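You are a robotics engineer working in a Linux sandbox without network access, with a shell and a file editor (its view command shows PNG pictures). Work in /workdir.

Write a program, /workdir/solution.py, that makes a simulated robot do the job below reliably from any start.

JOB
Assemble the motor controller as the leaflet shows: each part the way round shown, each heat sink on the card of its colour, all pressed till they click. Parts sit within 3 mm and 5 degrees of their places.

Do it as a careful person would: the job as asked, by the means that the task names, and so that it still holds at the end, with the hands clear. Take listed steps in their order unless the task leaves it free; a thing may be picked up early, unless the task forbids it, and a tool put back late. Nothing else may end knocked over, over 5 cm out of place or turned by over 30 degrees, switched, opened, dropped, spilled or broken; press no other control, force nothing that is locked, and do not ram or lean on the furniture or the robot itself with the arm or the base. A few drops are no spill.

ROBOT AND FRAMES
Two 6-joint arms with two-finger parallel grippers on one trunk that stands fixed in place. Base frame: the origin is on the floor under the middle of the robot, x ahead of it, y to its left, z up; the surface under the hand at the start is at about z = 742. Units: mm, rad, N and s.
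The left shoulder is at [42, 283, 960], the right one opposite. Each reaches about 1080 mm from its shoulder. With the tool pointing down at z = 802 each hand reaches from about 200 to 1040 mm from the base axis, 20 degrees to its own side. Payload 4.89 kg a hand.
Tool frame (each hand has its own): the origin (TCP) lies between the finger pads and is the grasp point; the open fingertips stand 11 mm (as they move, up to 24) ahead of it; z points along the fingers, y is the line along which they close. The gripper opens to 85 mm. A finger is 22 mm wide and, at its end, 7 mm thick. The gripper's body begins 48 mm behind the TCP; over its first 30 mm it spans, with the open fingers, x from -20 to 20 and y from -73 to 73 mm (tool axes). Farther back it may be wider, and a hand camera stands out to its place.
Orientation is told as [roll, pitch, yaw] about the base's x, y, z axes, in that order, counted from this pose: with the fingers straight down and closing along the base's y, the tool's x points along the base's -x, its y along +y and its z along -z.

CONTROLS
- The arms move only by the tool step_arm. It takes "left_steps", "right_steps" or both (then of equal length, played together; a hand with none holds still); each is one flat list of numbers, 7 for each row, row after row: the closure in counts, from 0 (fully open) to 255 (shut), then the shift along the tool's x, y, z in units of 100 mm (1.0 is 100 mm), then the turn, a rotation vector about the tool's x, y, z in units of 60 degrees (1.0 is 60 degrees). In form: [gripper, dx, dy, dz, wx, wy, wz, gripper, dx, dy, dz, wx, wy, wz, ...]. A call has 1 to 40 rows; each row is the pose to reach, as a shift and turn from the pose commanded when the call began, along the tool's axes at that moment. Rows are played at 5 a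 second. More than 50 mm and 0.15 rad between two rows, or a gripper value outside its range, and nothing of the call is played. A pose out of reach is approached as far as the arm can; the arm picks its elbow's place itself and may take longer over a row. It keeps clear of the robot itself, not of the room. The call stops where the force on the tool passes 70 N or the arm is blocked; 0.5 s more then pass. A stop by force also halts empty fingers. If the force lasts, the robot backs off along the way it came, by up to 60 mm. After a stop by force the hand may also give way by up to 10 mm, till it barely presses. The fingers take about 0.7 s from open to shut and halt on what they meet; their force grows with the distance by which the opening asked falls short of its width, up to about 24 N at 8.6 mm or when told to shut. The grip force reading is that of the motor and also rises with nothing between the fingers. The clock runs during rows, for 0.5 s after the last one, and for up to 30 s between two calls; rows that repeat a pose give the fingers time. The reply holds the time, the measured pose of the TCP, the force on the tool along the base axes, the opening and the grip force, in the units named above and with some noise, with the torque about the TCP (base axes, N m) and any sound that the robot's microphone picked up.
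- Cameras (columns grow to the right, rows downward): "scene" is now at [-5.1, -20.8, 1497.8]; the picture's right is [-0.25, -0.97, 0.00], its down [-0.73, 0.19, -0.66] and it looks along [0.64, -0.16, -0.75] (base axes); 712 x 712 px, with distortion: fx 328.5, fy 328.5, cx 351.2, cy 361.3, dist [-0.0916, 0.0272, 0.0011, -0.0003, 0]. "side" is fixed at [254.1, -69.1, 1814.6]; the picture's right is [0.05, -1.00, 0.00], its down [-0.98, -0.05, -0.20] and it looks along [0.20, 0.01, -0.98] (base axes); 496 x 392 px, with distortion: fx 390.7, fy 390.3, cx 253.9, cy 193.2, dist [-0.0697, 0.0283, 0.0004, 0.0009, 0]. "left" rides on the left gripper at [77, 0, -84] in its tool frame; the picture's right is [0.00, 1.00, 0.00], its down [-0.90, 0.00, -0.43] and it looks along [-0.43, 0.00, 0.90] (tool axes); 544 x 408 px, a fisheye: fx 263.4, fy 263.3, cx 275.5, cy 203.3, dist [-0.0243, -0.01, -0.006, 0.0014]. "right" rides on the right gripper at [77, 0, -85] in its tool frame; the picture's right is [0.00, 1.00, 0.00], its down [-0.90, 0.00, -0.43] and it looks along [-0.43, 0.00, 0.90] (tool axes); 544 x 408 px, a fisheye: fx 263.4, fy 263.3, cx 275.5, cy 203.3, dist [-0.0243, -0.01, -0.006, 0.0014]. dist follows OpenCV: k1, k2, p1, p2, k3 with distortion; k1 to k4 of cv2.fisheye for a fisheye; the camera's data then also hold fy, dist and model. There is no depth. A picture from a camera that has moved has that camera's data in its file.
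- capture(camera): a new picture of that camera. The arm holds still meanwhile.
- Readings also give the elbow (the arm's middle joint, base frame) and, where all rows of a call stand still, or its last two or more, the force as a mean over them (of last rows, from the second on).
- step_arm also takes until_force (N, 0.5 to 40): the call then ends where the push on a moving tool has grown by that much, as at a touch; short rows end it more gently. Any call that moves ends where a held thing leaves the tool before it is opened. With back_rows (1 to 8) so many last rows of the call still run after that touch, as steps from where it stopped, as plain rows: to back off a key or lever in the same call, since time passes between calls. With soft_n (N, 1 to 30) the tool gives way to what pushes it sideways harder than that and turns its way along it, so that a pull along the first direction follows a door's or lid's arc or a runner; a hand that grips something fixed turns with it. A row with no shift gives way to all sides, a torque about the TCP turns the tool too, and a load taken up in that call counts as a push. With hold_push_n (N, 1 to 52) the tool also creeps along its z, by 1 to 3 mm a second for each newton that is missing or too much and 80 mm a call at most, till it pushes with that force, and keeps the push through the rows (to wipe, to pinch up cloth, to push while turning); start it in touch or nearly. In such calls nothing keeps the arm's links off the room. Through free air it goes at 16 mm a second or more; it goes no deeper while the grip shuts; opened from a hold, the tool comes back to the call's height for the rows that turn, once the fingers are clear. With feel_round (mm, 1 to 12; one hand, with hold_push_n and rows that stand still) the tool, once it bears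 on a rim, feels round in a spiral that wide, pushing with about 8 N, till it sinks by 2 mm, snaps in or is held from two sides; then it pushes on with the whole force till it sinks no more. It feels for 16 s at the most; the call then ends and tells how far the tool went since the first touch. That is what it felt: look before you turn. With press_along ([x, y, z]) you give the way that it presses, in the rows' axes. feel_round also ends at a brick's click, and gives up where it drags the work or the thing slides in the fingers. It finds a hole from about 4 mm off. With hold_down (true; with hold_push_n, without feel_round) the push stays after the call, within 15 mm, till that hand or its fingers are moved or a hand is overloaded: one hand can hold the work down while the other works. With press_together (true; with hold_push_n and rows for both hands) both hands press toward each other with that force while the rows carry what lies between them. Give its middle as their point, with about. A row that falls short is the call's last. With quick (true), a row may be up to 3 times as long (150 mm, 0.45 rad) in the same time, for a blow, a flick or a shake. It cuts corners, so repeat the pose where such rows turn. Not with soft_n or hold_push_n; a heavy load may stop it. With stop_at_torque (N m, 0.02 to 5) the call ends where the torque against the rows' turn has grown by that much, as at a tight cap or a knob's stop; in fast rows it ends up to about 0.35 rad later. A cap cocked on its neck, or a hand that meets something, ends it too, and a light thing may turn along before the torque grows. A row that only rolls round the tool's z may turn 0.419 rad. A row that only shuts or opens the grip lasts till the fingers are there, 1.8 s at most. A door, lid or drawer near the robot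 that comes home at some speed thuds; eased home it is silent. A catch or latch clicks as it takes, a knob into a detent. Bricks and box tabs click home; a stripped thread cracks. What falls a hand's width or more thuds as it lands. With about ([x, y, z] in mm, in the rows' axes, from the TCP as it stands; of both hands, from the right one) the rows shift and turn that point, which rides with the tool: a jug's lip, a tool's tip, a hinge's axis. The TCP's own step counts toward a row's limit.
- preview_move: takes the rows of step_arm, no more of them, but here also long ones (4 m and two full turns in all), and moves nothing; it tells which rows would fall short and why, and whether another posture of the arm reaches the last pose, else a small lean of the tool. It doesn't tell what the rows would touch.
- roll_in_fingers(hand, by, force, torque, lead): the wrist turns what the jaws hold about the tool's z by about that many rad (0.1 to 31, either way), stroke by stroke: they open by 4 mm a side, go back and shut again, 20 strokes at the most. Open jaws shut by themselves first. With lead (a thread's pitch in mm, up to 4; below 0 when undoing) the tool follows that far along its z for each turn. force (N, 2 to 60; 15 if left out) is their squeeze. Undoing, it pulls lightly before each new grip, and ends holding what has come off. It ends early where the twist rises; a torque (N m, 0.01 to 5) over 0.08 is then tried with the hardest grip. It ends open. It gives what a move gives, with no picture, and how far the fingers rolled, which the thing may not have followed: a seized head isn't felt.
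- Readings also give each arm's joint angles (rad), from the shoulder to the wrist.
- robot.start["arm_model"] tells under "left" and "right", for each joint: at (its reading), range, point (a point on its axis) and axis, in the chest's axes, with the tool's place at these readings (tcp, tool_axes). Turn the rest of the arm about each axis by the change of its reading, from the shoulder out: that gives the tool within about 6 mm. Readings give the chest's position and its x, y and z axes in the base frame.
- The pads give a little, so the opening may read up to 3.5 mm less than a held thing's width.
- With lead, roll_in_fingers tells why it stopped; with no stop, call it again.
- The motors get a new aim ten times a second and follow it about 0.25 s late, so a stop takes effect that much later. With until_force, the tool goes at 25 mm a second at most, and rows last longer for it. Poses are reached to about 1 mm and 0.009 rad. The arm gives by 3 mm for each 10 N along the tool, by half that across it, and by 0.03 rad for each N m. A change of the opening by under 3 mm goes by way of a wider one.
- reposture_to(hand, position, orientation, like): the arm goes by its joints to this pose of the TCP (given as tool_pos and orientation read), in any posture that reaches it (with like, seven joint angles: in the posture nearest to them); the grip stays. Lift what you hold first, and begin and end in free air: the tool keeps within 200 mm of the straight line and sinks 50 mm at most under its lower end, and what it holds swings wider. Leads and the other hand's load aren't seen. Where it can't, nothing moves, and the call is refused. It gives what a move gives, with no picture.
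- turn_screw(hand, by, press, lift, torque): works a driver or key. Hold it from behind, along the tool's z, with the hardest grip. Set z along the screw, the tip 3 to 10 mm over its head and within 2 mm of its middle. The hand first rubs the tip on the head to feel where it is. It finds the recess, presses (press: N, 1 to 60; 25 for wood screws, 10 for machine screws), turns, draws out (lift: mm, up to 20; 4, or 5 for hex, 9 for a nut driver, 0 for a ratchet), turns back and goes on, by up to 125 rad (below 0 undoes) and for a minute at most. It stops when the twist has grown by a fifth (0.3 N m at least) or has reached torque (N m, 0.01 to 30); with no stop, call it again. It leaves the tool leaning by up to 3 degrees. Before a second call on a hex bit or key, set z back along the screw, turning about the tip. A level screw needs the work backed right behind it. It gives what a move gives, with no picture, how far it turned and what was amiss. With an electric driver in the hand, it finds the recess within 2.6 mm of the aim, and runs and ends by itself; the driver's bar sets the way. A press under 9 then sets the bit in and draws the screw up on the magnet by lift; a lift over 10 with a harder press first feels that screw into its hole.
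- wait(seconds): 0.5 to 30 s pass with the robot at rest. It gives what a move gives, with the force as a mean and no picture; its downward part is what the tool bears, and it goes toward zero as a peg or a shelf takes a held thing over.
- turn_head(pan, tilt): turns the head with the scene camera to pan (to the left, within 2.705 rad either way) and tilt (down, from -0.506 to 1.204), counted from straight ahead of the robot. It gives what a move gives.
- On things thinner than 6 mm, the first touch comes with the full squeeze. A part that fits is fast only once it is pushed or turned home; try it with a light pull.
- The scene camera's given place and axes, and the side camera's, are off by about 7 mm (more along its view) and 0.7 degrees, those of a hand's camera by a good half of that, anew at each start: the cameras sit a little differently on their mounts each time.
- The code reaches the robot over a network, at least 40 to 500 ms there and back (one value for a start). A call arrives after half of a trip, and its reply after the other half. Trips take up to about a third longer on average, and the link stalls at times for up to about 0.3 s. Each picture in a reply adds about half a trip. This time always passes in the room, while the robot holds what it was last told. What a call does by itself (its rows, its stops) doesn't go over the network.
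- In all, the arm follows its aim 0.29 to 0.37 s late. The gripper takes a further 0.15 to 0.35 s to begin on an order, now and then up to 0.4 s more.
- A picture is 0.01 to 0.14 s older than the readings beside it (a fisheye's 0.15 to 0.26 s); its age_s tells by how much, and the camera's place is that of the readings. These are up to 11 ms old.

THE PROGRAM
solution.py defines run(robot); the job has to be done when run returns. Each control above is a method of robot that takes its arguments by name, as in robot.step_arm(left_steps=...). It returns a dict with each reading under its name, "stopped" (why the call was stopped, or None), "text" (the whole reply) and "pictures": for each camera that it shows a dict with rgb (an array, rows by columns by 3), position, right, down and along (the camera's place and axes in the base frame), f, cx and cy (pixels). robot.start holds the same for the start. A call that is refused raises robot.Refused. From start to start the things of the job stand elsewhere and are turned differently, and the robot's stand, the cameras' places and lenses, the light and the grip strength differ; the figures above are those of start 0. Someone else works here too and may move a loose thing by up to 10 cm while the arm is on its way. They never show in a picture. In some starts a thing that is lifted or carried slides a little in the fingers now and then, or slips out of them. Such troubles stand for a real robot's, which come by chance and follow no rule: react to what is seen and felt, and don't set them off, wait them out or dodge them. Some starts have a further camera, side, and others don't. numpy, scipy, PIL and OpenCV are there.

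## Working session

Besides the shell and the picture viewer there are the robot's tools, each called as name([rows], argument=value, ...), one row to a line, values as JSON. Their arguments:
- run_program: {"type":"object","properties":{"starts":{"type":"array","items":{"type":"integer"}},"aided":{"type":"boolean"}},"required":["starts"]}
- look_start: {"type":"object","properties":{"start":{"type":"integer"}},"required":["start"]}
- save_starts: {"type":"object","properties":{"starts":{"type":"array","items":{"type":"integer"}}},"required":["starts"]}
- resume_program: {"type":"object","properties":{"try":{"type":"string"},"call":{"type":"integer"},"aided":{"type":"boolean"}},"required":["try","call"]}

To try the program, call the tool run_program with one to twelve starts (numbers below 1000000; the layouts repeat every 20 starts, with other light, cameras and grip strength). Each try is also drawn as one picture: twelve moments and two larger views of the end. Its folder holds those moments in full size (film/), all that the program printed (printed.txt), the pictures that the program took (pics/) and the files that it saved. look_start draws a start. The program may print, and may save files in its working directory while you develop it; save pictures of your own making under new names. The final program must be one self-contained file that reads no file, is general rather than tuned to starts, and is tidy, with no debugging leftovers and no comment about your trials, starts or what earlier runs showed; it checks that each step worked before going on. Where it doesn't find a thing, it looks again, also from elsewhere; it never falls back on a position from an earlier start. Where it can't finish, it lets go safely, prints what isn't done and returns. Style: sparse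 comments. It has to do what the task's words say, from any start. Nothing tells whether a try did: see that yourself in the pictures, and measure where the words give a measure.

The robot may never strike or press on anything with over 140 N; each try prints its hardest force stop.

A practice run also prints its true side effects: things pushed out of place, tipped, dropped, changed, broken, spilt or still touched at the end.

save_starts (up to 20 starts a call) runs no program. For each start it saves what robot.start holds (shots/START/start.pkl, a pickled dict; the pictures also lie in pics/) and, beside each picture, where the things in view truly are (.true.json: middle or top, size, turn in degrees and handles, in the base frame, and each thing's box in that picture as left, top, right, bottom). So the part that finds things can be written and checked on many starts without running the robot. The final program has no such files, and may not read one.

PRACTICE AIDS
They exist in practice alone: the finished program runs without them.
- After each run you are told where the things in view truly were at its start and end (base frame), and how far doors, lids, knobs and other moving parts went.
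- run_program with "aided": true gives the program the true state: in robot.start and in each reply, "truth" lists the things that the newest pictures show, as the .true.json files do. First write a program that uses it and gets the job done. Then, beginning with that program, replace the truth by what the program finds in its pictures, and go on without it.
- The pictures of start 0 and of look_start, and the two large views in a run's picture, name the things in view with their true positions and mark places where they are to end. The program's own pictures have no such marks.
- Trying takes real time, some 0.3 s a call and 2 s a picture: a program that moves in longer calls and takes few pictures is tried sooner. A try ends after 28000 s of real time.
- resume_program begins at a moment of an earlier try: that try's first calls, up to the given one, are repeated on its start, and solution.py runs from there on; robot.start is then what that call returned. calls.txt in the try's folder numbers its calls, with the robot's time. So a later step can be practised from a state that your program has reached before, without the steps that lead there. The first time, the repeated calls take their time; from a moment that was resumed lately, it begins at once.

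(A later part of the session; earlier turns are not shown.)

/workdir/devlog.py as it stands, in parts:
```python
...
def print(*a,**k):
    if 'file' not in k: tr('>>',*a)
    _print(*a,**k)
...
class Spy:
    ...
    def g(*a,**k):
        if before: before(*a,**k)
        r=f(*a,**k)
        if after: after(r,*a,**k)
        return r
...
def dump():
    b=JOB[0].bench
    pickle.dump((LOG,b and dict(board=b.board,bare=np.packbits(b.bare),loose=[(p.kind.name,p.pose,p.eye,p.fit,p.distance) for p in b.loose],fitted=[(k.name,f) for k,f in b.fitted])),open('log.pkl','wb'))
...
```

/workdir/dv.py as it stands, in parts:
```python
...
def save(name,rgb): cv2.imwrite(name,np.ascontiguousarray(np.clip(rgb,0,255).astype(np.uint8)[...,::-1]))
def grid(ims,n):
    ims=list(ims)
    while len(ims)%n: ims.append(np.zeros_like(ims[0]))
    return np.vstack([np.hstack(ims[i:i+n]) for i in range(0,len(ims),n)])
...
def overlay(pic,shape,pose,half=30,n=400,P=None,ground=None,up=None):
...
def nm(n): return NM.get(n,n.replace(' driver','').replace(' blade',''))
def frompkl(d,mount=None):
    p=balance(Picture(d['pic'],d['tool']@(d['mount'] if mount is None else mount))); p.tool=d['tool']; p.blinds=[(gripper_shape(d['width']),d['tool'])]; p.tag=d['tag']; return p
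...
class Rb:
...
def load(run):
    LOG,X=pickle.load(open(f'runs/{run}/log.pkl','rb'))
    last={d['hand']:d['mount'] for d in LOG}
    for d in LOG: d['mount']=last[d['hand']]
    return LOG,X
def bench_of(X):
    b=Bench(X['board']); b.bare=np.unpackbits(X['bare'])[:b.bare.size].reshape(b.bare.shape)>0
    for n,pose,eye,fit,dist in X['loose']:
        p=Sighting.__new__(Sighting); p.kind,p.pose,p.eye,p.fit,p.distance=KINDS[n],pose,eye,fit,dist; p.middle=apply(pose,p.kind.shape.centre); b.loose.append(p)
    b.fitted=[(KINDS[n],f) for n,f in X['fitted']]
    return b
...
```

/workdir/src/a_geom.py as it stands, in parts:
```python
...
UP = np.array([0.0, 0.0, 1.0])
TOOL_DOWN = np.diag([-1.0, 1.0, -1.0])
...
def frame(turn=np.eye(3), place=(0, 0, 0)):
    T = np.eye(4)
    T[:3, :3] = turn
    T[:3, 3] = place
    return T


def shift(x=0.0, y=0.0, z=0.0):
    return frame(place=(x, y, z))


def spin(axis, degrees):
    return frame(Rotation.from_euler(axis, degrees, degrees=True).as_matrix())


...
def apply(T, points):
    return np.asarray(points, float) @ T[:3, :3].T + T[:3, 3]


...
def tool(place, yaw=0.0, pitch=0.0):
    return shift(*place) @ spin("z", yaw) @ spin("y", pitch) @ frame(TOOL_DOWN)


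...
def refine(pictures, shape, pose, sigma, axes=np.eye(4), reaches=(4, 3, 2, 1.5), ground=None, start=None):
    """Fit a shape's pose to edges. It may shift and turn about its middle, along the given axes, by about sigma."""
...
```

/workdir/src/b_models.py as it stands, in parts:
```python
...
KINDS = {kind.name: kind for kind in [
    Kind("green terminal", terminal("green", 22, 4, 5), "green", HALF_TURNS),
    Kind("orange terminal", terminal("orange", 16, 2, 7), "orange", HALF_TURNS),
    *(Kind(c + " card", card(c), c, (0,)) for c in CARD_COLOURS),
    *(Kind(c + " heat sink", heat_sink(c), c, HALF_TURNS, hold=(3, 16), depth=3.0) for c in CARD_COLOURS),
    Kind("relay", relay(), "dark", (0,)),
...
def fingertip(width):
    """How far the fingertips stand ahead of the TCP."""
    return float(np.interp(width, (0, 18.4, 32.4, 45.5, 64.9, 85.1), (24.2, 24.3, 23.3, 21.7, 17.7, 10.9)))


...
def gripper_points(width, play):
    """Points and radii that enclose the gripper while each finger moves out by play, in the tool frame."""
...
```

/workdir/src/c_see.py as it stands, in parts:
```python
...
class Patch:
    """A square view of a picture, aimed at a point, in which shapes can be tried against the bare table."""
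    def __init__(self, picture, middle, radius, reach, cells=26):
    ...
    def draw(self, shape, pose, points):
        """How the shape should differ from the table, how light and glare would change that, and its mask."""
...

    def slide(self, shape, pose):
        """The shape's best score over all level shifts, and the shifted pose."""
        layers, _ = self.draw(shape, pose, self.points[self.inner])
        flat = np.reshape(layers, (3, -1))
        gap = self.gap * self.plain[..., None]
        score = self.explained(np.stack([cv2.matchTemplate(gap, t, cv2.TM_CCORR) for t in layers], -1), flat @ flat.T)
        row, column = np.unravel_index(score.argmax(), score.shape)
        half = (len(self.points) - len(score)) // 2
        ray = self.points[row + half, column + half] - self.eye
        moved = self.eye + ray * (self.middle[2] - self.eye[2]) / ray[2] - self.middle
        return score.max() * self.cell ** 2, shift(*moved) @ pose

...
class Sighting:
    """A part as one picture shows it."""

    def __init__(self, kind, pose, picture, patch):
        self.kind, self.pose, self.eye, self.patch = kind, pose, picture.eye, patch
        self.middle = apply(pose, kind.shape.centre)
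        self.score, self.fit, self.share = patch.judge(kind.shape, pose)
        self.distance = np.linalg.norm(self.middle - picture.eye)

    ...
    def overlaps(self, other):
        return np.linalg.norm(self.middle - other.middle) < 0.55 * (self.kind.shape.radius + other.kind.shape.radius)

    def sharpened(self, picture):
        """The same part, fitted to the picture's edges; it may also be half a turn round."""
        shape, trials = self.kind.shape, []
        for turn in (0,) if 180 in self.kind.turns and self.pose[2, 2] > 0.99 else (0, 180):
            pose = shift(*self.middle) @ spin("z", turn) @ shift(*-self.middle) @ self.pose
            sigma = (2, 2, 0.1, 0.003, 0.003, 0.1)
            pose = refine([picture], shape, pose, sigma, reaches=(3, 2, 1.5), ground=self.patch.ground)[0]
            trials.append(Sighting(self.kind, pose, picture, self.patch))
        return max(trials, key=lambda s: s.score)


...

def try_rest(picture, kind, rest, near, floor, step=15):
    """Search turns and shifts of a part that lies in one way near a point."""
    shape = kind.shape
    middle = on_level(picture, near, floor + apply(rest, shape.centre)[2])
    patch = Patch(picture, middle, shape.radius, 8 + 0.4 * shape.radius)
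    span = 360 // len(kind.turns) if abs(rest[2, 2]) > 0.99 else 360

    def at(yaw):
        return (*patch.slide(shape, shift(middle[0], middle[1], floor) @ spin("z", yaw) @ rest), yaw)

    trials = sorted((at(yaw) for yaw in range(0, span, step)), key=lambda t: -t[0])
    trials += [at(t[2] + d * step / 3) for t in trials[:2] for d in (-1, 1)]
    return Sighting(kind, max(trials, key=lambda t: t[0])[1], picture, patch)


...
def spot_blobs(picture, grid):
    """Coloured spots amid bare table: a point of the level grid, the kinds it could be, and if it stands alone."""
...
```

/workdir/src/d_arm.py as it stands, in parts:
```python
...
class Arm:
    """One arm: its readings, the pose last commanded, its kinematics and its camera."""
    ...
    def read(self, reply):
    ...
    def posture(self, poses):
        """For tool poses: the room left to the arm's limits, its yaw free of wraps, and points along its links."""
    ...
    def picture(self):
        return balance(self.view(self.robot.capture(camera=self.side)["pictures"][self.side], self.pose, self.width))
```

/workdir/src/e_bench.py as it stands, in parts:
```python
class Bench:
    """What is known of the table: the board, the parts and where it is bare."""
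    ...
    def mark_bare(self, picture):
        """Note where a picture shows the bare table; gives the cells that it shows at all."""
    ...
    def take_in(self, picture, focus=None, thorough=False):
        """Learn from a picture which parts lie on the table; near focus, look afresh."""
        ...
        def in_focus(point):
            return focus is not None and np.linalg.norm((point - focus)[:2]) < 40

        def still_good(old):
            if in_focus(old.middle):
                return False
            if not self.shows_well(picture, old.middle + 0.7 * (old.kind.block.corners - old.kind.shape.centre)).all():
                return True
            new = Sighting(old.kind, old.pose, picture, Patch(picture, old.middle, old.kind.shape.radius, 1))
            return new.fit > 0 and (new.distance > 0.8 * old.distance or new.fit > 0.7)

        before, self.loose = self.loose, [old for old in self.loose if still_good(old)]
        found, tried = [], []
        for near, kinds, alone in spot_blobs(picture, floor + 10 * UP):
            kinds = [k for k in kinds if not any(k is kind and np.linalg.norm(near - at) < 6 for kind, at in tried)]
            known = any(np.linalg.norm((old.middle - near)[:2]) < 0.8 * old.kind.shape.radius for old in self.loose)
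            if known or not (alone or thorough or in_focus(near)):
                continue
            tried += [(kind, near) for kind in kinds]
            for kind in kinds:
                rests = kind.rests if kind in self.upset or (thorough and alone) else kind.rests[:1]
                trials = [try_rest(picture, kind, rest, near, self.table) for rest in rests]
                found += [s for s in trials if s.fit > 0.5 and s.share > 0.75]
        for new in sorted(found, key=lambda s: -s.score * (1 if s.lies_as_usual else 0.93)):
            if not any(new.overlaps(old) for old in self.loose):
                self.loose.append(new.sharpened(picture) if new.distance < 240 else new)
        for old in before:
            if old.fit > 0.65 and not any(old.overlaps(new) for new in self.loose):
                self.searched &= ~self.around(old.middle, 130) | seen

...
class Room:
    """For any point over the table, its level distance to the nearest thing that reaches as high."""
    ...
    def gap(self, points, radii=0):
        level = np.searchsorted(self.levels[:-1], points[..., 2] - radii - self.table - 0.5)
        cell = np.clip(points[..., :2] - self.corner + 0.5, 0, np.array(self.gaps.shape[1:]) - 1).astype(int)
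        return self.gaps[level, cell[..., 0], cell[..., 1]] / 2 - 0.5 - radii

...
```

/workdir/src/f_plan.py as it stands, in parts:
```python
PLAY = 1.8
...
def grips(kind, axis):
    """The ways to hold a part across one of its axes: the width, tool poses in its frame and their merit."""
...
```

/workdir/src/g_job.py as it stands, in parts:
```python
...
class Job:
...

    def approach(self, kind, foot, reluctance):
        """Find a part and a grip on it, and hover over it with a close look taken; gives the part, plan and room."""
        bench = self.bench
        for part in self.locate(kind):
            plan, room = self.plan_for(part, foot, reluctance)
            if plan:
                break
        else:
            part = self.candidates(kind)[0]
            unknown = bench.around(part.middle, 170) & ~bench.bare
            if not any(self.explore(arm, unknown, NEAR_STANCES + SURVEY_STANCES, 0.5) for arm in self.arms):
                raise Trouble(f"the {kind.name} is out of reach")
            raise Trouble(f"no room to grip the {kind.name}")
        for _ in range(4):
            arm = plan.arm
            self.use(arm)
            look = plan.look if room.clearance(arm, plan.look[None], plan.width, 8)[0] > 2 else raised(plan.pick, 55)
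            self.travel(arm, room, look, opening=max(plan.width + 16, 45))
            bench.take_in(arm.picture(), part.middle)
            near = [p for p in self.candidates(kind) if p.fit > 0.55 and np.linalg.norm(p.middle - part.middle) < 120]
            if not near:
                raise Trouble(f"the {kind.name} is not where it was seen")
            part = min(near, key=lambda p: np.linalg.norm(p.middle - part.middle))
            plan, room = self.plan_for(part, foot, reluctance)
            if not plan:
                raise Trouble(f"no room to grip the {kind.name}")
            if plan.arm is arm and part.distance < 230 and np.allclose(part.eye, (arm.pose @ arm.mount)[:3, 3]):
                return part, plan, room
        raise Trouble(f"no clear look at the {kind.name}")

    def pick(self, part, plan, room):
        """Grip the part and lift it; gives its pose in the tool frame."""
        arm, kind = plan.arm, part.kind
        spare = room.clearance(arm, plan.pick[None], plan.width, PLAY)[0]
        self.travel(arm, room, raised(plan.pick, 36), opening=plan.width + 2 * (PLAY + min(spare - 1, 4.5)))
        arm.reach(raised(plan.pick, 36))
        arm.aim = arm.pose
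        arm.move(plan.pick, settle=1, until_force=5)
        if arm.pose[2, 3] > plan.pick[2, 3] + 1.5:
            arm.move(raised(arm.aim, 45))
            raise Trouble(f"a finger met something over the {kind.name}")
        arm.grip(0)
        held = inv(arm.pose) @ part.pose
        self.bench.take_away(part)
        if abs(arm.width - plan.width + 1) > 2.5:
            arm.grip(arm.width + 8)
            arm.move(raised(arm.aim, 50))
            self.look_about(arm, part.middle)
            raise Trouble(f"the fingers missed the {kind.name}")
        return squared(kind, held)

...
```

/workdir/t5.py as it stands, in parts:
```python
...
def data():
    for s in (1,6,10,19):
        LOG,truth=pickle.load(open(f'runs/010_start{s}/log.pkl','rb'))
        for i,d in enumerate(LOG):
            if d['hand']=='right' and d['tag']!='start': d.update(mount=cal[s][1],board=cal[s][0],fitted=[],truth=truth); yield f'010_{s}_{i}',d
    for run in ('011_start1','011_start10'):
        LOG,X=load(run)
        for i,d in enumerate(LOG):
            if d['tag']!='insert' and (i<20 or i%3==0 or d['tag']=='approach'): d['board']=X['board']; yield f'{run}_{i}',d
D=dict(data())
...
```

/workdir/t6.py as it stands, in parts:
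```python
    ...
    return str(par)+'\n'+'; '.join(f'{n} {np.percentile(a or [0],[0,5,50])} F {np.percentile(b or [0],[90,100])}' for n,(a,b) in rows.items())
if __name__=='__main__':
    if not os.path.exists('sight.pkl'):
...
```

View /workdir/v.png

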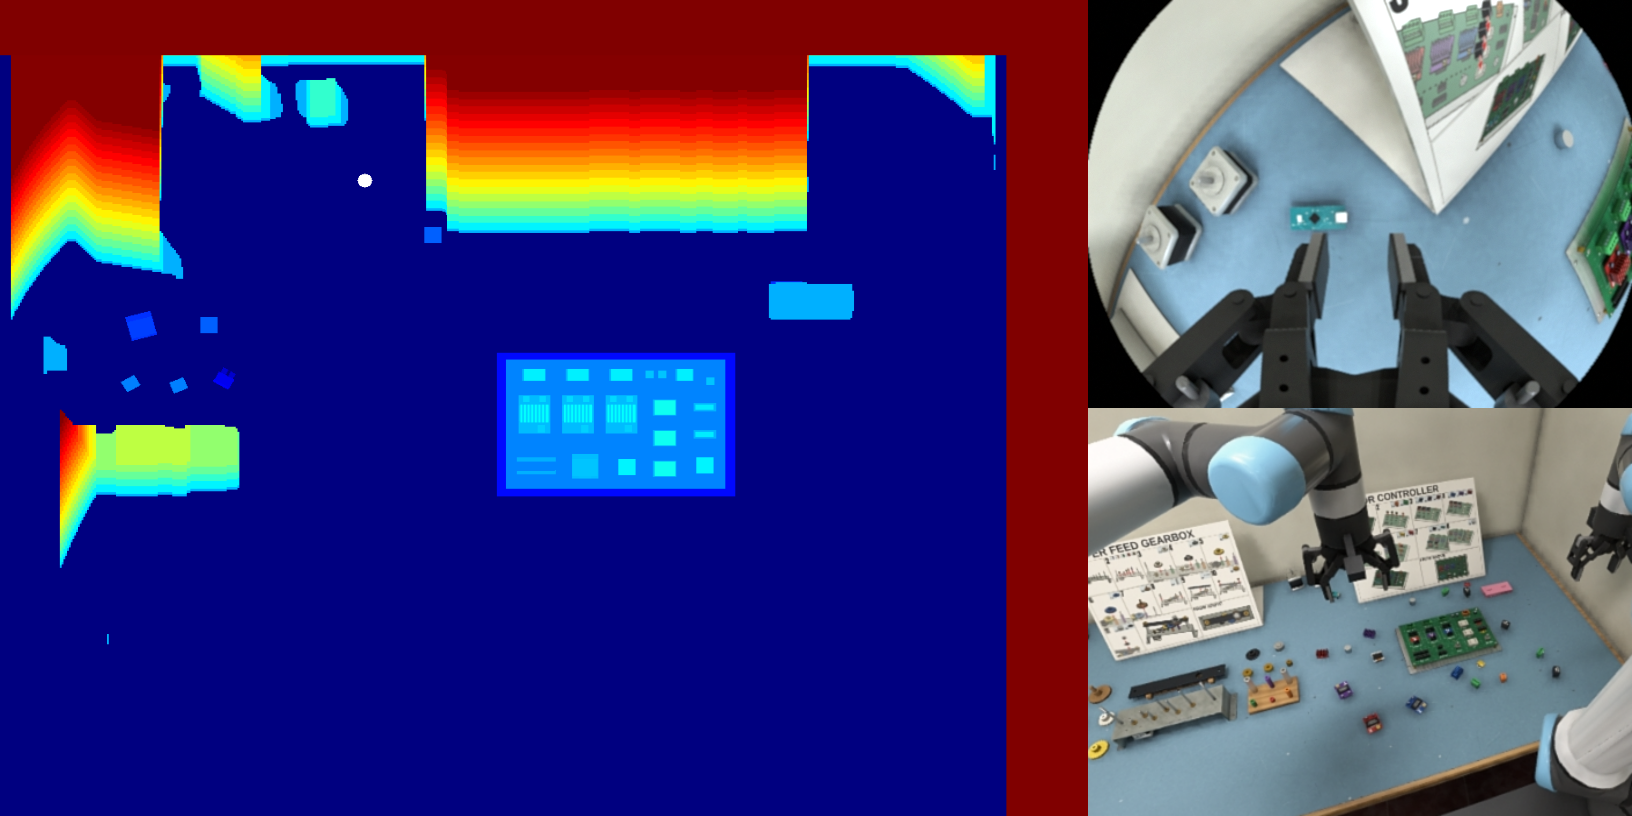

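```bash
cd /workdir && cat > t10.py <<'EOF'
from dv import *
LOG,X=load('012_start1')
b=bench_of(X)
part=[p for p in b.loose if p.kind.name=='processor'][0]
R=Rb(1); arms=[Arm(R,s,[]) for s in ('right','left')]
room=Room(b,part); k=part.kind
w,poses,merit=grips(k,1)
for arm in arms:
  for flip in (0,180):
    for ln in (-30,-15,0,15,30):
        T=part.pose@shift(0,0,6)@spin('z',flip)@spin('y',ln)@frame(TOOL_DOWN)@shift(0,0,-fingertip(18))
        reach,_,links=arm.posture(T[None]); pts,rad=gripper_points(w,PLAY); g=room.gap(apply(T,pts),rad)
        print(arm.side,flip,ln,'reach %.0f'%reach[0],room.gap(links,52)[0][:9].round(),'grip %.0f'%g.min(),pts[g.argmin()], links[0,4].round())
EOF
python t10.py
```

```text
right 0 -30 reach 70 [-11.  22.  61.  74.  75.  75.  75.  75.  75.] grip -6 [-15. -66. -78.] [730. -98. 936.]
right 0 -15 reach 18 [-0. 16. 45. 56. 75. 75. 68. 74. 75.] grip -6 [ 15. -66. -78.] [766. -54. 983.]
right 0 0 reach -45 [18. 29. 45. 52. 75. 75. 36. 42. 75.] grip 10 [ 15. -66. -78.] [ 809.   -6. 1014.]
right 0 15 reach -113 [ 50.  58.  50.  48.  75.  75. -10.  -0.  66.] grip 27 [ 80.   0. -90.] [ 857.   45. 1028.]
right 0 30 reach -182 [ 19.  16.  10.   2.  75.  75. -38. -22.  17.] grip 22 [-15.  -34.2 -42. ] [ 907.   95. 1024.]
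right 180 -30 reach -182 [ 19.  16.  10.   2.  75.  75. -38. -22.  17.] grip -18 [ 80.   0. -90.] [ 907.   95. 1024.]
right 180 -15 reach -113 [ 50.  58.  50.  48.  75.  75. -10.  -0.  66.] grip 12 [ 80.   0. -90.] [ 857.   45. 1028.]
right 180 0 reach -45 [18. 29. 45. 52. 75. 75. 36. 42. 75.] grip 10 [-15.  66. -78.] [ 809.   -6. 1014.]
right 180 15 reach 18 [-0. 16. 45. 56. 75. 75. 68. 74. 75.] grip -6 [-15.  66. -78.] [766. -54. 983.]
right 180 30 reach 63 [-11.  22.  61.  74.  75.  75.  75.  75.  75.] grip -6 [-15.  62. -58.] [730. -98. 936.]
left 0 -30 reach 7 [-11.  22.  61.  74.  75.  75.  75.  75.  75.] grip -6 [-15. -66. -78.] [727. -33. 963.]
left 0 -15 reach -3 [-0. 16. 45. 56. 75. 75. 75. 75. 75.] grip -6 [ 15. -66. -78.] [765.  11. 996.]
left 0 0 reach -20 [18. 29. 45. 52. 75. 75. 24. 43. 74.] grip 10 [ 15. -66. -78.] [ 807.   57. 1014.]
left 0 15 reach -41 [ 50.  58.  50.  48.  75.  75. -33. -18.  33.] grip 27 [ 80.   0. -90.] [ 850.  103. 1017.]
left 0 30 reach -67 [ 19.  16.  10.   2.  57.  58. -52. -52.  -6.] grip 22 [-15.  -34.2 -42. ] [ 894.  146. 1007.]
left 180 -30 reach -67 [ 19.  16.  10.   2.  57.  58. -52. -52.  -6.] grip -18 [ 80.   0. -90.] [ 894.  146. 1007.]
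left 180 -15 reach -41 [ 50.  58.  50.  48.  75.  75. -33. -18.  33.] grip 12 [ 80.   0. -90.] [ 850.  103. 1017.]
left 180 0 reach -20 [18. 29. 45. 52. 75. 75. 24. 43. 74.] grip 10 [-15.  66. -78.] [ 807.   57. 1014.]
left 180 15 reach -3 [-0. 16. 45. 56. 75. 75. 75. 75. 75.] grip -6 [-15.  66. -78.] [765.  11. 996.]
left 180 30 reach 7 [-11.  22.  61.  74.  75.  75.  75.  75.  75.] grip -6 [-15.  62. -58.] [727. -33. 963.]
```

```bash
cd /workdir && cat > t10.py <<'EOF'
from dv import *
for s in range(20):
    R=Rb(s); arms=[Arm(R,h,[]) for h in ('right','left')]
    T=json.load(open(glob.glob(f'shots/{s}/pics/000_scene.true.json')[0])); T=T if isinstance(T,list) else T.get('things',T)
    worst=[]
    for t in T:
        c=np.array(t['centre'])
        worst.append((max(a.posture(np.array([tool((c[0],c[1],772),y) for y in (0,90)]))[0].max() for a in arms),arms[0].posture(np.array([tool((c[0],c[1],772),y) for y in (0,90)]))[0].max(),nm(t['name']),c[:2]))
    worst.sort(key=lambda w:w[1])
    print(s,R.start['chest position'],arms[0].base.round(),arms[1].base.round(),'%.0f %.0f %.0f %.0f'%(arms[0].upper,arms[0].fore,arms[0].link,arms[0].hand),[(int(a),int(b),n,c) for a,b,n,c in worst[:2]])
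EOF
python t10.py
```

```text
0 [0.0, 0.0, 960.1] [  60. -420.  960.] [ 60. 420. 960.] 425 392 100 242 [(174, 23, 'purple card', array([744., 144.])), (264, 110, 'purple heat sink', array([641., 131.]))]
1 [-0.0, -0.1, 959.9] [  60. -420.  960.] [ 60. 420. 960.] 425 392 100 242 [(-18, -44, 'processor', array([902.,  29.])), (65, 65, 'relay', array([ 411., -474.]))]
2 [0.1, -0.0, 960.2] [  60. -420.  960.] [ 60. 420. 960.] 425 392 100 242 [(183, -21, 'purple card', array([755., 200.])), (54, 54, 'relay', array([ 401., -365.]))]
3 [-0.1, 0.0, 960.0] [  60. -420.  960.] [ 60. 420. 960.] 425 392 100 242 [(180, -33, 'relay', array([ 280., -278.])), (171, 34, 'red card', array([741., 130.]))]
4 [-0.0, -0.1, 960.0] [  60. -420.  960.] [ 60. 420. 960.] 425 392 100 242 [(84, 17, 'purple card', array([808.,  68.])), (77, 77, 'blue card', array([818., -73.]))]
5 [0.0, 0.0, 959.9] [  60. -420.  960.] [ 60. 420. 960.] 425 392 100 242 [(84, 63, 'green terminal', array([ 402., -332.])), (201, 72, 'yellow fuse', array([ 364., -223.]))]
6 [-0.0, -0.1, 959.9] [  60. -420.  960.] [ 60. 420. 960.] 425 392 100 242 [(100, 7, 'red heat sink', array([802.,  93.])), (99, 25, 'green terminal', array([ 365., -332.]))]
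7 [0.1, -0.1, 959.8] [  60. -420.  960.] [ 60. 420. 960.] 425 392 100 242 [(90, -4, 'blue card', array([814.,  97.])), (72, 72, 'green terminal', array([833., -96.]))]
8 [-0.0, 0.0, 959.9] [  60. -420.  960.] [ 60. 420. 960.] 425 392 100 242 [(85, -61, 'blue card', array([842., 156.])), (233, 24, 'processor', array([700., 193.]))]
9 [-0.1, -0.1, 960.1] [  60. -420.  960.] [ 60. 420. 960.] 425 392 100 242 [(161, 1, 'processor', array([762., 156.])), (232, 4, 'blue heat sink', array([708., 212.]))]
10 [0.1, 0.0, 959.9] [  60. -420.  960.] [ 60. 420. 960.] 425 392 100 242 [(170, 64, 'purple heat sink', array([729.,  99.])), (258, 73, 'processor', array([662., 162.]))]
11 [-0.2, -0.2, 960.2] [  60. -420.  960.] [ 60. 420. 960.] 425 392 100 242 [(220, 10, 'red heat sink', array([715., 197.])), (295, 88, 'processor', array([596., 203.]))]
12 [-0.0, -0.3, 959.9] [  60. -420.  960.] [ 60. 420. 960.] 425 392 100 242 [(242, 76, 'purple card', array([672., 146.])), (107, 107, 'relay', array([ 440., -310.]))]
13 [0.0, -0.1, 960.2] [  60. -420.  960.] [ 60. 420. 960.] 425 392 100 242 [(136, 1, 'blue card', array([780., 134.])), (166, 71, 'orange terminal', array([ 380., -253.]))]
14 [0.0, -0.1, 960.0] [  60. -420.  960.] [ 60. 420. 960.] 425 392 100 242 [(208, 38, 'blue heat sink', array([713., 157.])), (165, 72, 'processor', array([728.,  86.]))]
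15 [0.1, 0.0, 960.0] [  60. -420.  960.] [ 60. 420. 960.] 425 392 100 242 [(0, -59, 'processor', array([898.,  67.])), (116, -18, 'red card', array([803., 137.]))]
16 [0.1, 0.2, 960.0] [  60. -420.  960.] [ 60. 420. 960.] 425 392 100 242 [(107, -8, 'purple card', array([805., 117.])), (94, 94, 'green terminal', array([ 443., -440.]))]
17 [0.0, 0.1, 959.9] [  60. -420.  960.] [ 60. 420. 960.] 425 392 100 242 [(122, 78, 'purple heat sink', array([752.,  42.])), (229, 79, 'blue heat sink', array([680., 134.]))]
18 [-0.0, -0.0, 960.0] [  60. -420.  960.] [ 60. 420. 960.] 425 392 100 242 [(155, -8, 'red card', array([771., 161.])), (121, 68, 'red fuse', array([ 396., -295.]))]
19 [-0.1, 0.2, 959.9] [  60. -420.  960.] [ 60. 420. 960.] 425 392 100 242 [(-46, -86, 'blue card', array([940.,  47.])), (152, -43, 'purple heat sink', array([786., 198.]))]
```

```bash
cd /workdir && python - <<'EOF'
import re
def sub(f,a,b,n=1):
    s=open(f).read(); assert a in s,(f,a); open(f,'w').write(s.replace(a,b,n))
f='src/c_see.py'
sub(f,'''    def __init__(self, kind, pose, picture, patch):
        self.kind, self.pose, self.eye, self.patch = kind, pose, picture.eye, patch
''','''    def __init__(self, kind, pose, picture, patch, edges=0.5):
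        self.kind, self.pose, self.eye, self.patch, self.edges = kind, pose, picture.eye, patch, edges
''')
sub(f,'''            pose = refine([picture], shape, pose, sigma, reaches=(3, 2, 1.5), ground=self.patch.ground)[0]
            trials.append(Sighting(self.kind, pose, picture, self.patch))
        return max(trials, key=lambda s: s.score)
''','''            pose, edges = refine([picture], shape, pose, sigma, reaches=(3, 2, 1.5), ground=self.patch.ground)
            trials.append(Sighting(self.kind, pose, picture, self.patch, edges))
        return max(trials, key=lambda s: s.score)

    def seen_again(self, picture, reach):
        patch = Patch(picture, self.middle, self.kind.shape.radius, reach)
        return Sighting(self.kind, patch.slide(self.kind.shape, self.pose)[1], picture, patch)
''')
f='src/e_bench.py'
sub(f,'''            new = Sighting(old.kind, old.pose, picture, Patch(picture, old.middle, old.kind.shape.radius, 1))
''','''            new = old.seen_again(picture, 1)
''')
sub(f,'''        found, tried = [], []
''','''        found, tried = [old.seen_again(picture, 3) for old in before if in_focus(old.middle)], []
''')
sub(f,'''                trials = [try_rest(picture, kind, rest, near, self.table) for rest in rests]
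                found += [s for s in trials if s.fit > 0.5 and s.share > 0.75]
        for new in sorted(found, key=lambda s: -s.score * (1 if s.lies_as_usual else 0.93)):
            if not any(new.overlaps(old) for old in self.loose):
                self.loose.append(new.sharpened(picture) if new.distance < 240 else new)
''','''                found += [try_rest(picture, kind, rest, near, self.table) for rest in rests]
        found = [s.sharpened(picture) if s.distance < 240 else s for s in found if s.fit > 0.5 and s.share > 0.75]
        for new in sorted(found, key=lambda s: -s.score * (1 + s.edges) * (1 if s.lies_as_usual else 0.93)):
            if new.fit > 0.5 and not any(new.overlaps(old) for old in self.loose):
                self.loose.append(new)
''')
EOF
cat > t11.py <<'EOF'
from dv import *
from multiprocessing import Pool
def data():
    for run in ('011_start1','011_start10','012_start0','012_start1','012_start10'):
        LOG,X=load(run)
        for i,d in enumerate(LOG):
            if d['tag'] in('approach','look_about') or (i%4==0 and d['tag']!='insert'): d['board']=X['board']; d['pic']['rgb']=np.uint8(d['pic']['rgb']); yield f'{run}_{i}',d
D=dict(data())
def job(k):
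    cv2.setNumThreads(1); d=D[k]; p=frompkl(d); b=Bench(d['board']); b.fitted=[(KINDS[n],f) for n,f in d['fitted']]
    b.take_in(p); out=[]
    for q in b.loose:
        if q.distance<240: out.append((q.kind.name,q.fit,q.edges,k,overlay(p,None,None,35,80,P=q.middle)))
    return out
if __name__=='__main__':
    with Pool(2) as P: R=sum(P.map(job,list(D),1),[])
    pickle.dump(R,open('r11.pkl','wb'))
    for n in KINDS:
        a=np.array([r[1:3] for r in R if r[0]==n]); print(n,len(a),np.percentile(a[:,0],[0,10,50]),np.percentile(a[:,1],[0,10,50]))
    ims=[]
    for r in sorted(R,key=lambda r:r[1]+r[2])[:120]:
        im=r[4]; cv2.putText(im,f'{r[1]:.2f} {r[2]:.2f}',(2,10),0,.35,(255,0,0),1); cv2.putText(im,r[0],(2,76),0,.35,(255,0,0),1); ims.append(im)
    save('v.png',grid(ims,15))
EOF
time python t11.py
```

```text
green terminal 29 [0.62 0.73 0.87] [0.51 0.71 0.84]
orange terminal 17 [0.65 0.65 0.69] [0.22 0.25 0.41]
red card 5 [0.88 0.88 0.89] [0.64 0.65 0.69]
purple card 6 [0.81 0.81 0.82] [0.44 0.45 0.59]
blue card 9 [0.58 0.61 0.84] [0.28 0.52 0.66]
red heat sink 8 [0.67 0.85 0.94] [0.25 0.54 0.79]
purple heat sink 10 [0.85 0.85 0.89] [0.4  0.42 0.66]
blue heat sink 15 [0.81 0.91 0.94] [0.48 0.51 0.71]
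relay 41 [0.62 0.64 0.78] [0.31 0.34 0.69]
red fuse 23 [0.68 0.85 0.92] [0.2  0.66 0.74]
yellow fuse 40 [0.67 0.68 0.8 ] [0.27 0.33 0.72]
display 23 [0.65 0.82 0.91] [0.2  0.52 0.66]
processor 43 [0.62 0.76 0.85] [0.29 0.32 0.6 ]
knob 39 [0.52 0.57 0.89] [0.3  0.34 0.9 ]
real	9m0.719s
user	17m11.698s
sys	0m10.099s
```

View /workdir/v.png

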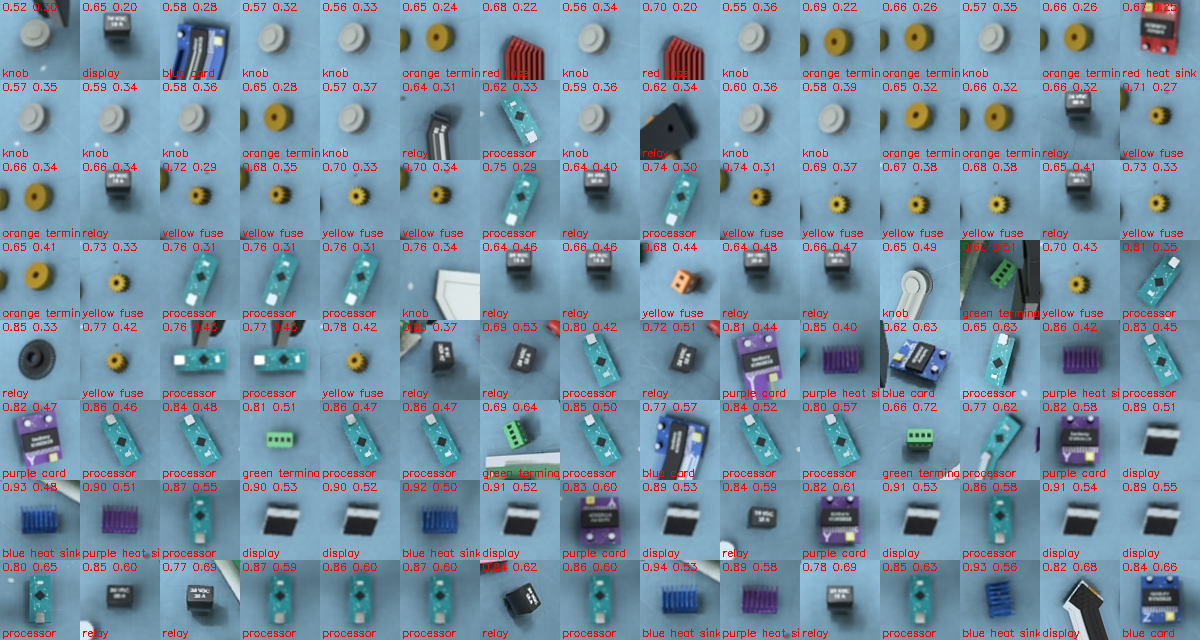

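```bash
cd /workdir && python - <<'EOF'
def sub(f,a,b,n=1):
    s=open(f).read(); assert a in s,(f,a); open(f,'w').write(s.replace(a,b,n))
f='src/c_see.py'
sub(f,'''    def slide(self, shape, pose):
        """The shape's best score over all level shifts, and the shifted pose."""
        layers, _ = self.draw(shape, pose, self.points[self.inner])
        flat = np.reshape(layers, (3, -1))
        gap = self.gap * self.plain[..., None]
''','''    def slide(self, shape, pose, crisp=False):
        """The shape's best score over all level shifts, and the shifted pose; crisp leaves out soft shadows."""
        gap, *layers = self.gap, *self.draw(shape, pose, self.points[self.inner])[0]
        if crisp:
            gap, *layers = (image - cv2.GaussianBlur(image, (0, 0), 3) for image in (gap, *layers))
        flat, gap = np.reshape(layers, (3, -1)), gap * self.plain[..., None]
''')
sub(f,'def try_rest(picture, kind, rest, near, floor, step=15):','def try_rest(picture, kind, rest, near, floor, crisp=False, step=15):')
sub(f,'''spin("z", yaw) @ rest), yaw)

    trials = sorted''','''spin("z", yaw) @ rest, crisp), yaw)

    trials = sorted''')
EOF
cat > t10.py <<'EOF'
from dv import *
R=pickle.load(open('r11.pkl','rb'))
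L={}
for r in sorted([r for r in R if r[0] in('relay','display') and r[2]<0.62],key=lambda r:r[3]):
    run,i=r[3].rsplit('_',1)
    if run not in L: L={run:load(run)}
    LOG,X=L[run]; d=LOG[int(i)]; p=frompkl(d); b=Bench(X['board']); b.fitted=[(KINDS[n],f) for n,f in d['fitted']]; b.mark_bare(p)
    for near,ks,al in spot_blobs(p,b.cells+(b.table+10)*UP):
        if KINDS['relay'] in ks and al and np.linalg.norm(near-p.eye)<240:
            o=[]
            for crisp in (False,True):
                s=max((try_rest(p,k,k.rests[0],near,b.table,crisp) for k in (KINDS['relay'],KINDS['display'])),key=lambda s:s.score).sharpened(p)
                o.append('%s %s %.2f %.2f %.2f'%(s.kind.name,s.middle[:2].round(),s.score/1e6,s.fit,s.edges))
            if s.fit>.4: print(r[3],o)
EOF
timeout 500 python t10.py | awk '!s[$0]++' | head -50
```

```text
011_start1_12 ['relay [ 767. -365.] 0.79 0.72 0.51', 'relay [ 767. -365.] 0.79 0.71 0.51']
011_start1_12 ['relay [ 767. -365.] 0.74 0.70 0.53', 'relay [ 767. -365.] 0.74 0.70 0.53']
011_start1_33 ['relay [ 687. -409.] 1.29 0.85 0.37', 'relay [ 687. -409.] 1.28 0.85 0.39']
011_start1_33 ['relay [ 687. -409.] 1.39 0.86 0.37', 'relay [ 687. -409.] 1.39 0.86 0.38']
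012_start10_14 ['relay [ 399. -257.] 0.95 0.84 0.59', 'relay [ 399. -257.] 0.95 0.84 0.59']
012_start10_14 ['relay [382. -72.] 1.55 0.56 0.31', 'relay [382. -70.] 1.38 0.51 0.40']
012_start10_36 ['relay [ 399. -258.] 1.33 0.85 0.60', 'relay [ 399. -258.] 1.33 0.85 0.60']
012_start10_36 ['relay [ 399. -258.] 1.35 0.85 0.60', 'relay [ 399. -258.] 1.35 0.85 0.60']
012_start10_38 ['display [ 570. -357.] 1.72 0.59 0.17', 'relay [ 568. -349.] 1.56 0.78 0.78']
012_start10_38 ['display [ 571. -357.] 2.20 0.64 0.13', 'relay [ 568. -349.] 1.81 0.78 0.78']
012_start10_40 ['display [ 570. -358.] 1.69 0.60 0.16', 'relay [ 568. -349.] 1.51 0.77 0.75']
012_start10_40 ['display [ 570. -358.] 2.18 0.64 0.17', 'relay [ 568. -349.] 1.72 0.76 0.75']
012_start10_42 ['display [ 570. -357.] 1.78 0.60 0.17', 'relay [ 568. -349.] 1.53 0.76 0.75']
012_start10_42 ['display [ 571. -356.] 2.30 0.66 0.15', 'relay [ 568. -349.] 1.77 0.77 0.75']
012_start10_44 ['display [ 570. -357.] 1.74 0.60 0.20', 'relay [ 568. -349.] 1.47 0.76 0.75']
012_start10_44 ['display [ 571. -356.] 2.27 0.66 0.17', 'relay [ 568. -349.] 1.75 0.77 0.75']
012_start10_46 ['display [ 570. -358.] 1.60 0.57 0.22', 'relay [ 568. -349.] 1.37 0.74 0.63']
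012_start10_46 ['display [ 570. -358.] 2.11 0.63 0.22', 'relay [ 568. -349.] 1.63 0.75 0.65']
012_start10_48 ['display [ 570. -358.] 1.61 0.58 0.17', 'relay [ 568. -349.] 1.51 0.77 0.77']
012_start10_48 ['display [ 571. -356.] 2.17 0.65 0.15', 'relay [ 568. -349.] 1.74 0.77 0.76']
012_start10_52 ['display [ 570. -357.] 1.74 0.61 0.20', 'relay [ 569. -349.] 1.43 0.75 0.74']
012_start10_52 ['display [ 570. -357.] 2.22 0.65 0.20', 'relay [ 569. -349.] 1.74 0.76 0.74']
012_start10_54 ['display [ 570. -357.] 1.61 0.58 0.16', 'relay [ 568. -349.] 1.52 0.79 0.76']
012_start10_54 ['display [ 571. -357.] 2.14 0.63 0.14', 'relay [ 568. -349.] 1.75 0.78 0.77']
012_start10_63 ['display [438.   4.] 3.41 0.89 0.55', 'display [438.   4.] 3.41 0.89 0.55']
012_start10_63 ['display [438.   4.] 3.31 0.90 0.55', 'display [438.   4.] 3.31 0.90 0.55']
012_start10_64 ['relay [643. 454.] 3.90 0.62 0.34', 'relay [643. 450.] 3.12 0.56 0.44']
012_start10_64 ['display [683. 379.] 3.68 0.76 0.17', 'relay [673. 370.] 2.88 0.68 0.35']
012_start10_64 ['relay [570. 434.] -0.59 -5.16 0.00', 'display [552. 432.] 0.09 0.63 0.73']
012_start10_66 ['display [438.   4.] 3.51 0.89 0.53', 'display [438.   4.] 3.51 0.89 0.53']
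012_start10_66 ['display [438.   4.] 3.38 0.90 0.53', 'display [438.   4.] 3.38 0.90 0.53']
012_start10_68 ['display [438.   4.] 3.55 0.89 0.51', 'display [438.   4.] 3.55 0.89 0.51']
012_start10_68 ['display [438.   4.] 3.43 0.89 0.50', 'display [438.   4.] 3.43 0.89 0.50']
012_start10_70 ['display [438.   4.] 3.52 0.90 0.52', 'display [438.   4.] 3.51 0.90 0.53']
012_start10_70 ['display [438.   4.] 3.43 0.91 0.53', 'display [438.   4.] 3.43 0.91 0.53']
012_start10_72 ['display [438.   4.] 3.50 0.90 0.53', 'display [438.   4.] 3.50 0.90 0.51']
012_start10_72 ['display [438.   4.] 3.41 0.91 0.51', 'display [438.   4.] 3.41 0.91 0.51']
012_start10_74 ['display [438.   3.] 3.58 0.91 0.54', 'display [438.   3.] 3.58 0.91 0.54']
012_start10_74 ['display [438.   3.] 3.44 0.90 0.54', 'display [438.   3.] 3.44 0.90 0.54']
012_start10_76 ['display [438.   4.] 3.50 0.91 0.52', 'display [438.   4.] 3.50 0.91 0.52']
012_start10_76 ['display [438.   4.] 3.39 0.91 0.52', 'display [438.   4.] 3.39 0.91 0.52']
012_start10_78 ['display [438.   4.] 3.56 0.91 0.53', 'display [438.   4.] 3.55 0.90 0.53']
012_start10_78 ['display [438.   4.] 3.45 0.91 0.53', 'display [438.   4.] 3.45 0.91 0.53']
012_start1_10 ['relay [ 419. -478.] 0.89 0.64 0.31', 'relay [ 414. -475.] 0.81 0.71 0.20']
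012_start1_10 ['relay [ 419. -478.] 0.88 0.64 0.27', 'relay [ 414. -475.] 0.80 0.70 0.25']
012_start1_7 ['relay [ 767. -365.] 0.75 0.69 0.53', 'relay [ 767. -365.] 0.75 0.69 0.53']
012_start1_7 ['relay [ 767. -365.] 0.71 0.68 0.53', 'relay [ 767. -365.] 0.71 0.68 0.53']
012_start1_70 ['display [ 770. -373.] 1.57 0.58 0.18', 'relay [ 767. -365.] 1.38 0.74 0.76']
012_start1_70 ['display [ 770. -373.] 1.87 0.59 0.19', 'relay [ 767. -365.] 1.60 0.75 0.76']
```

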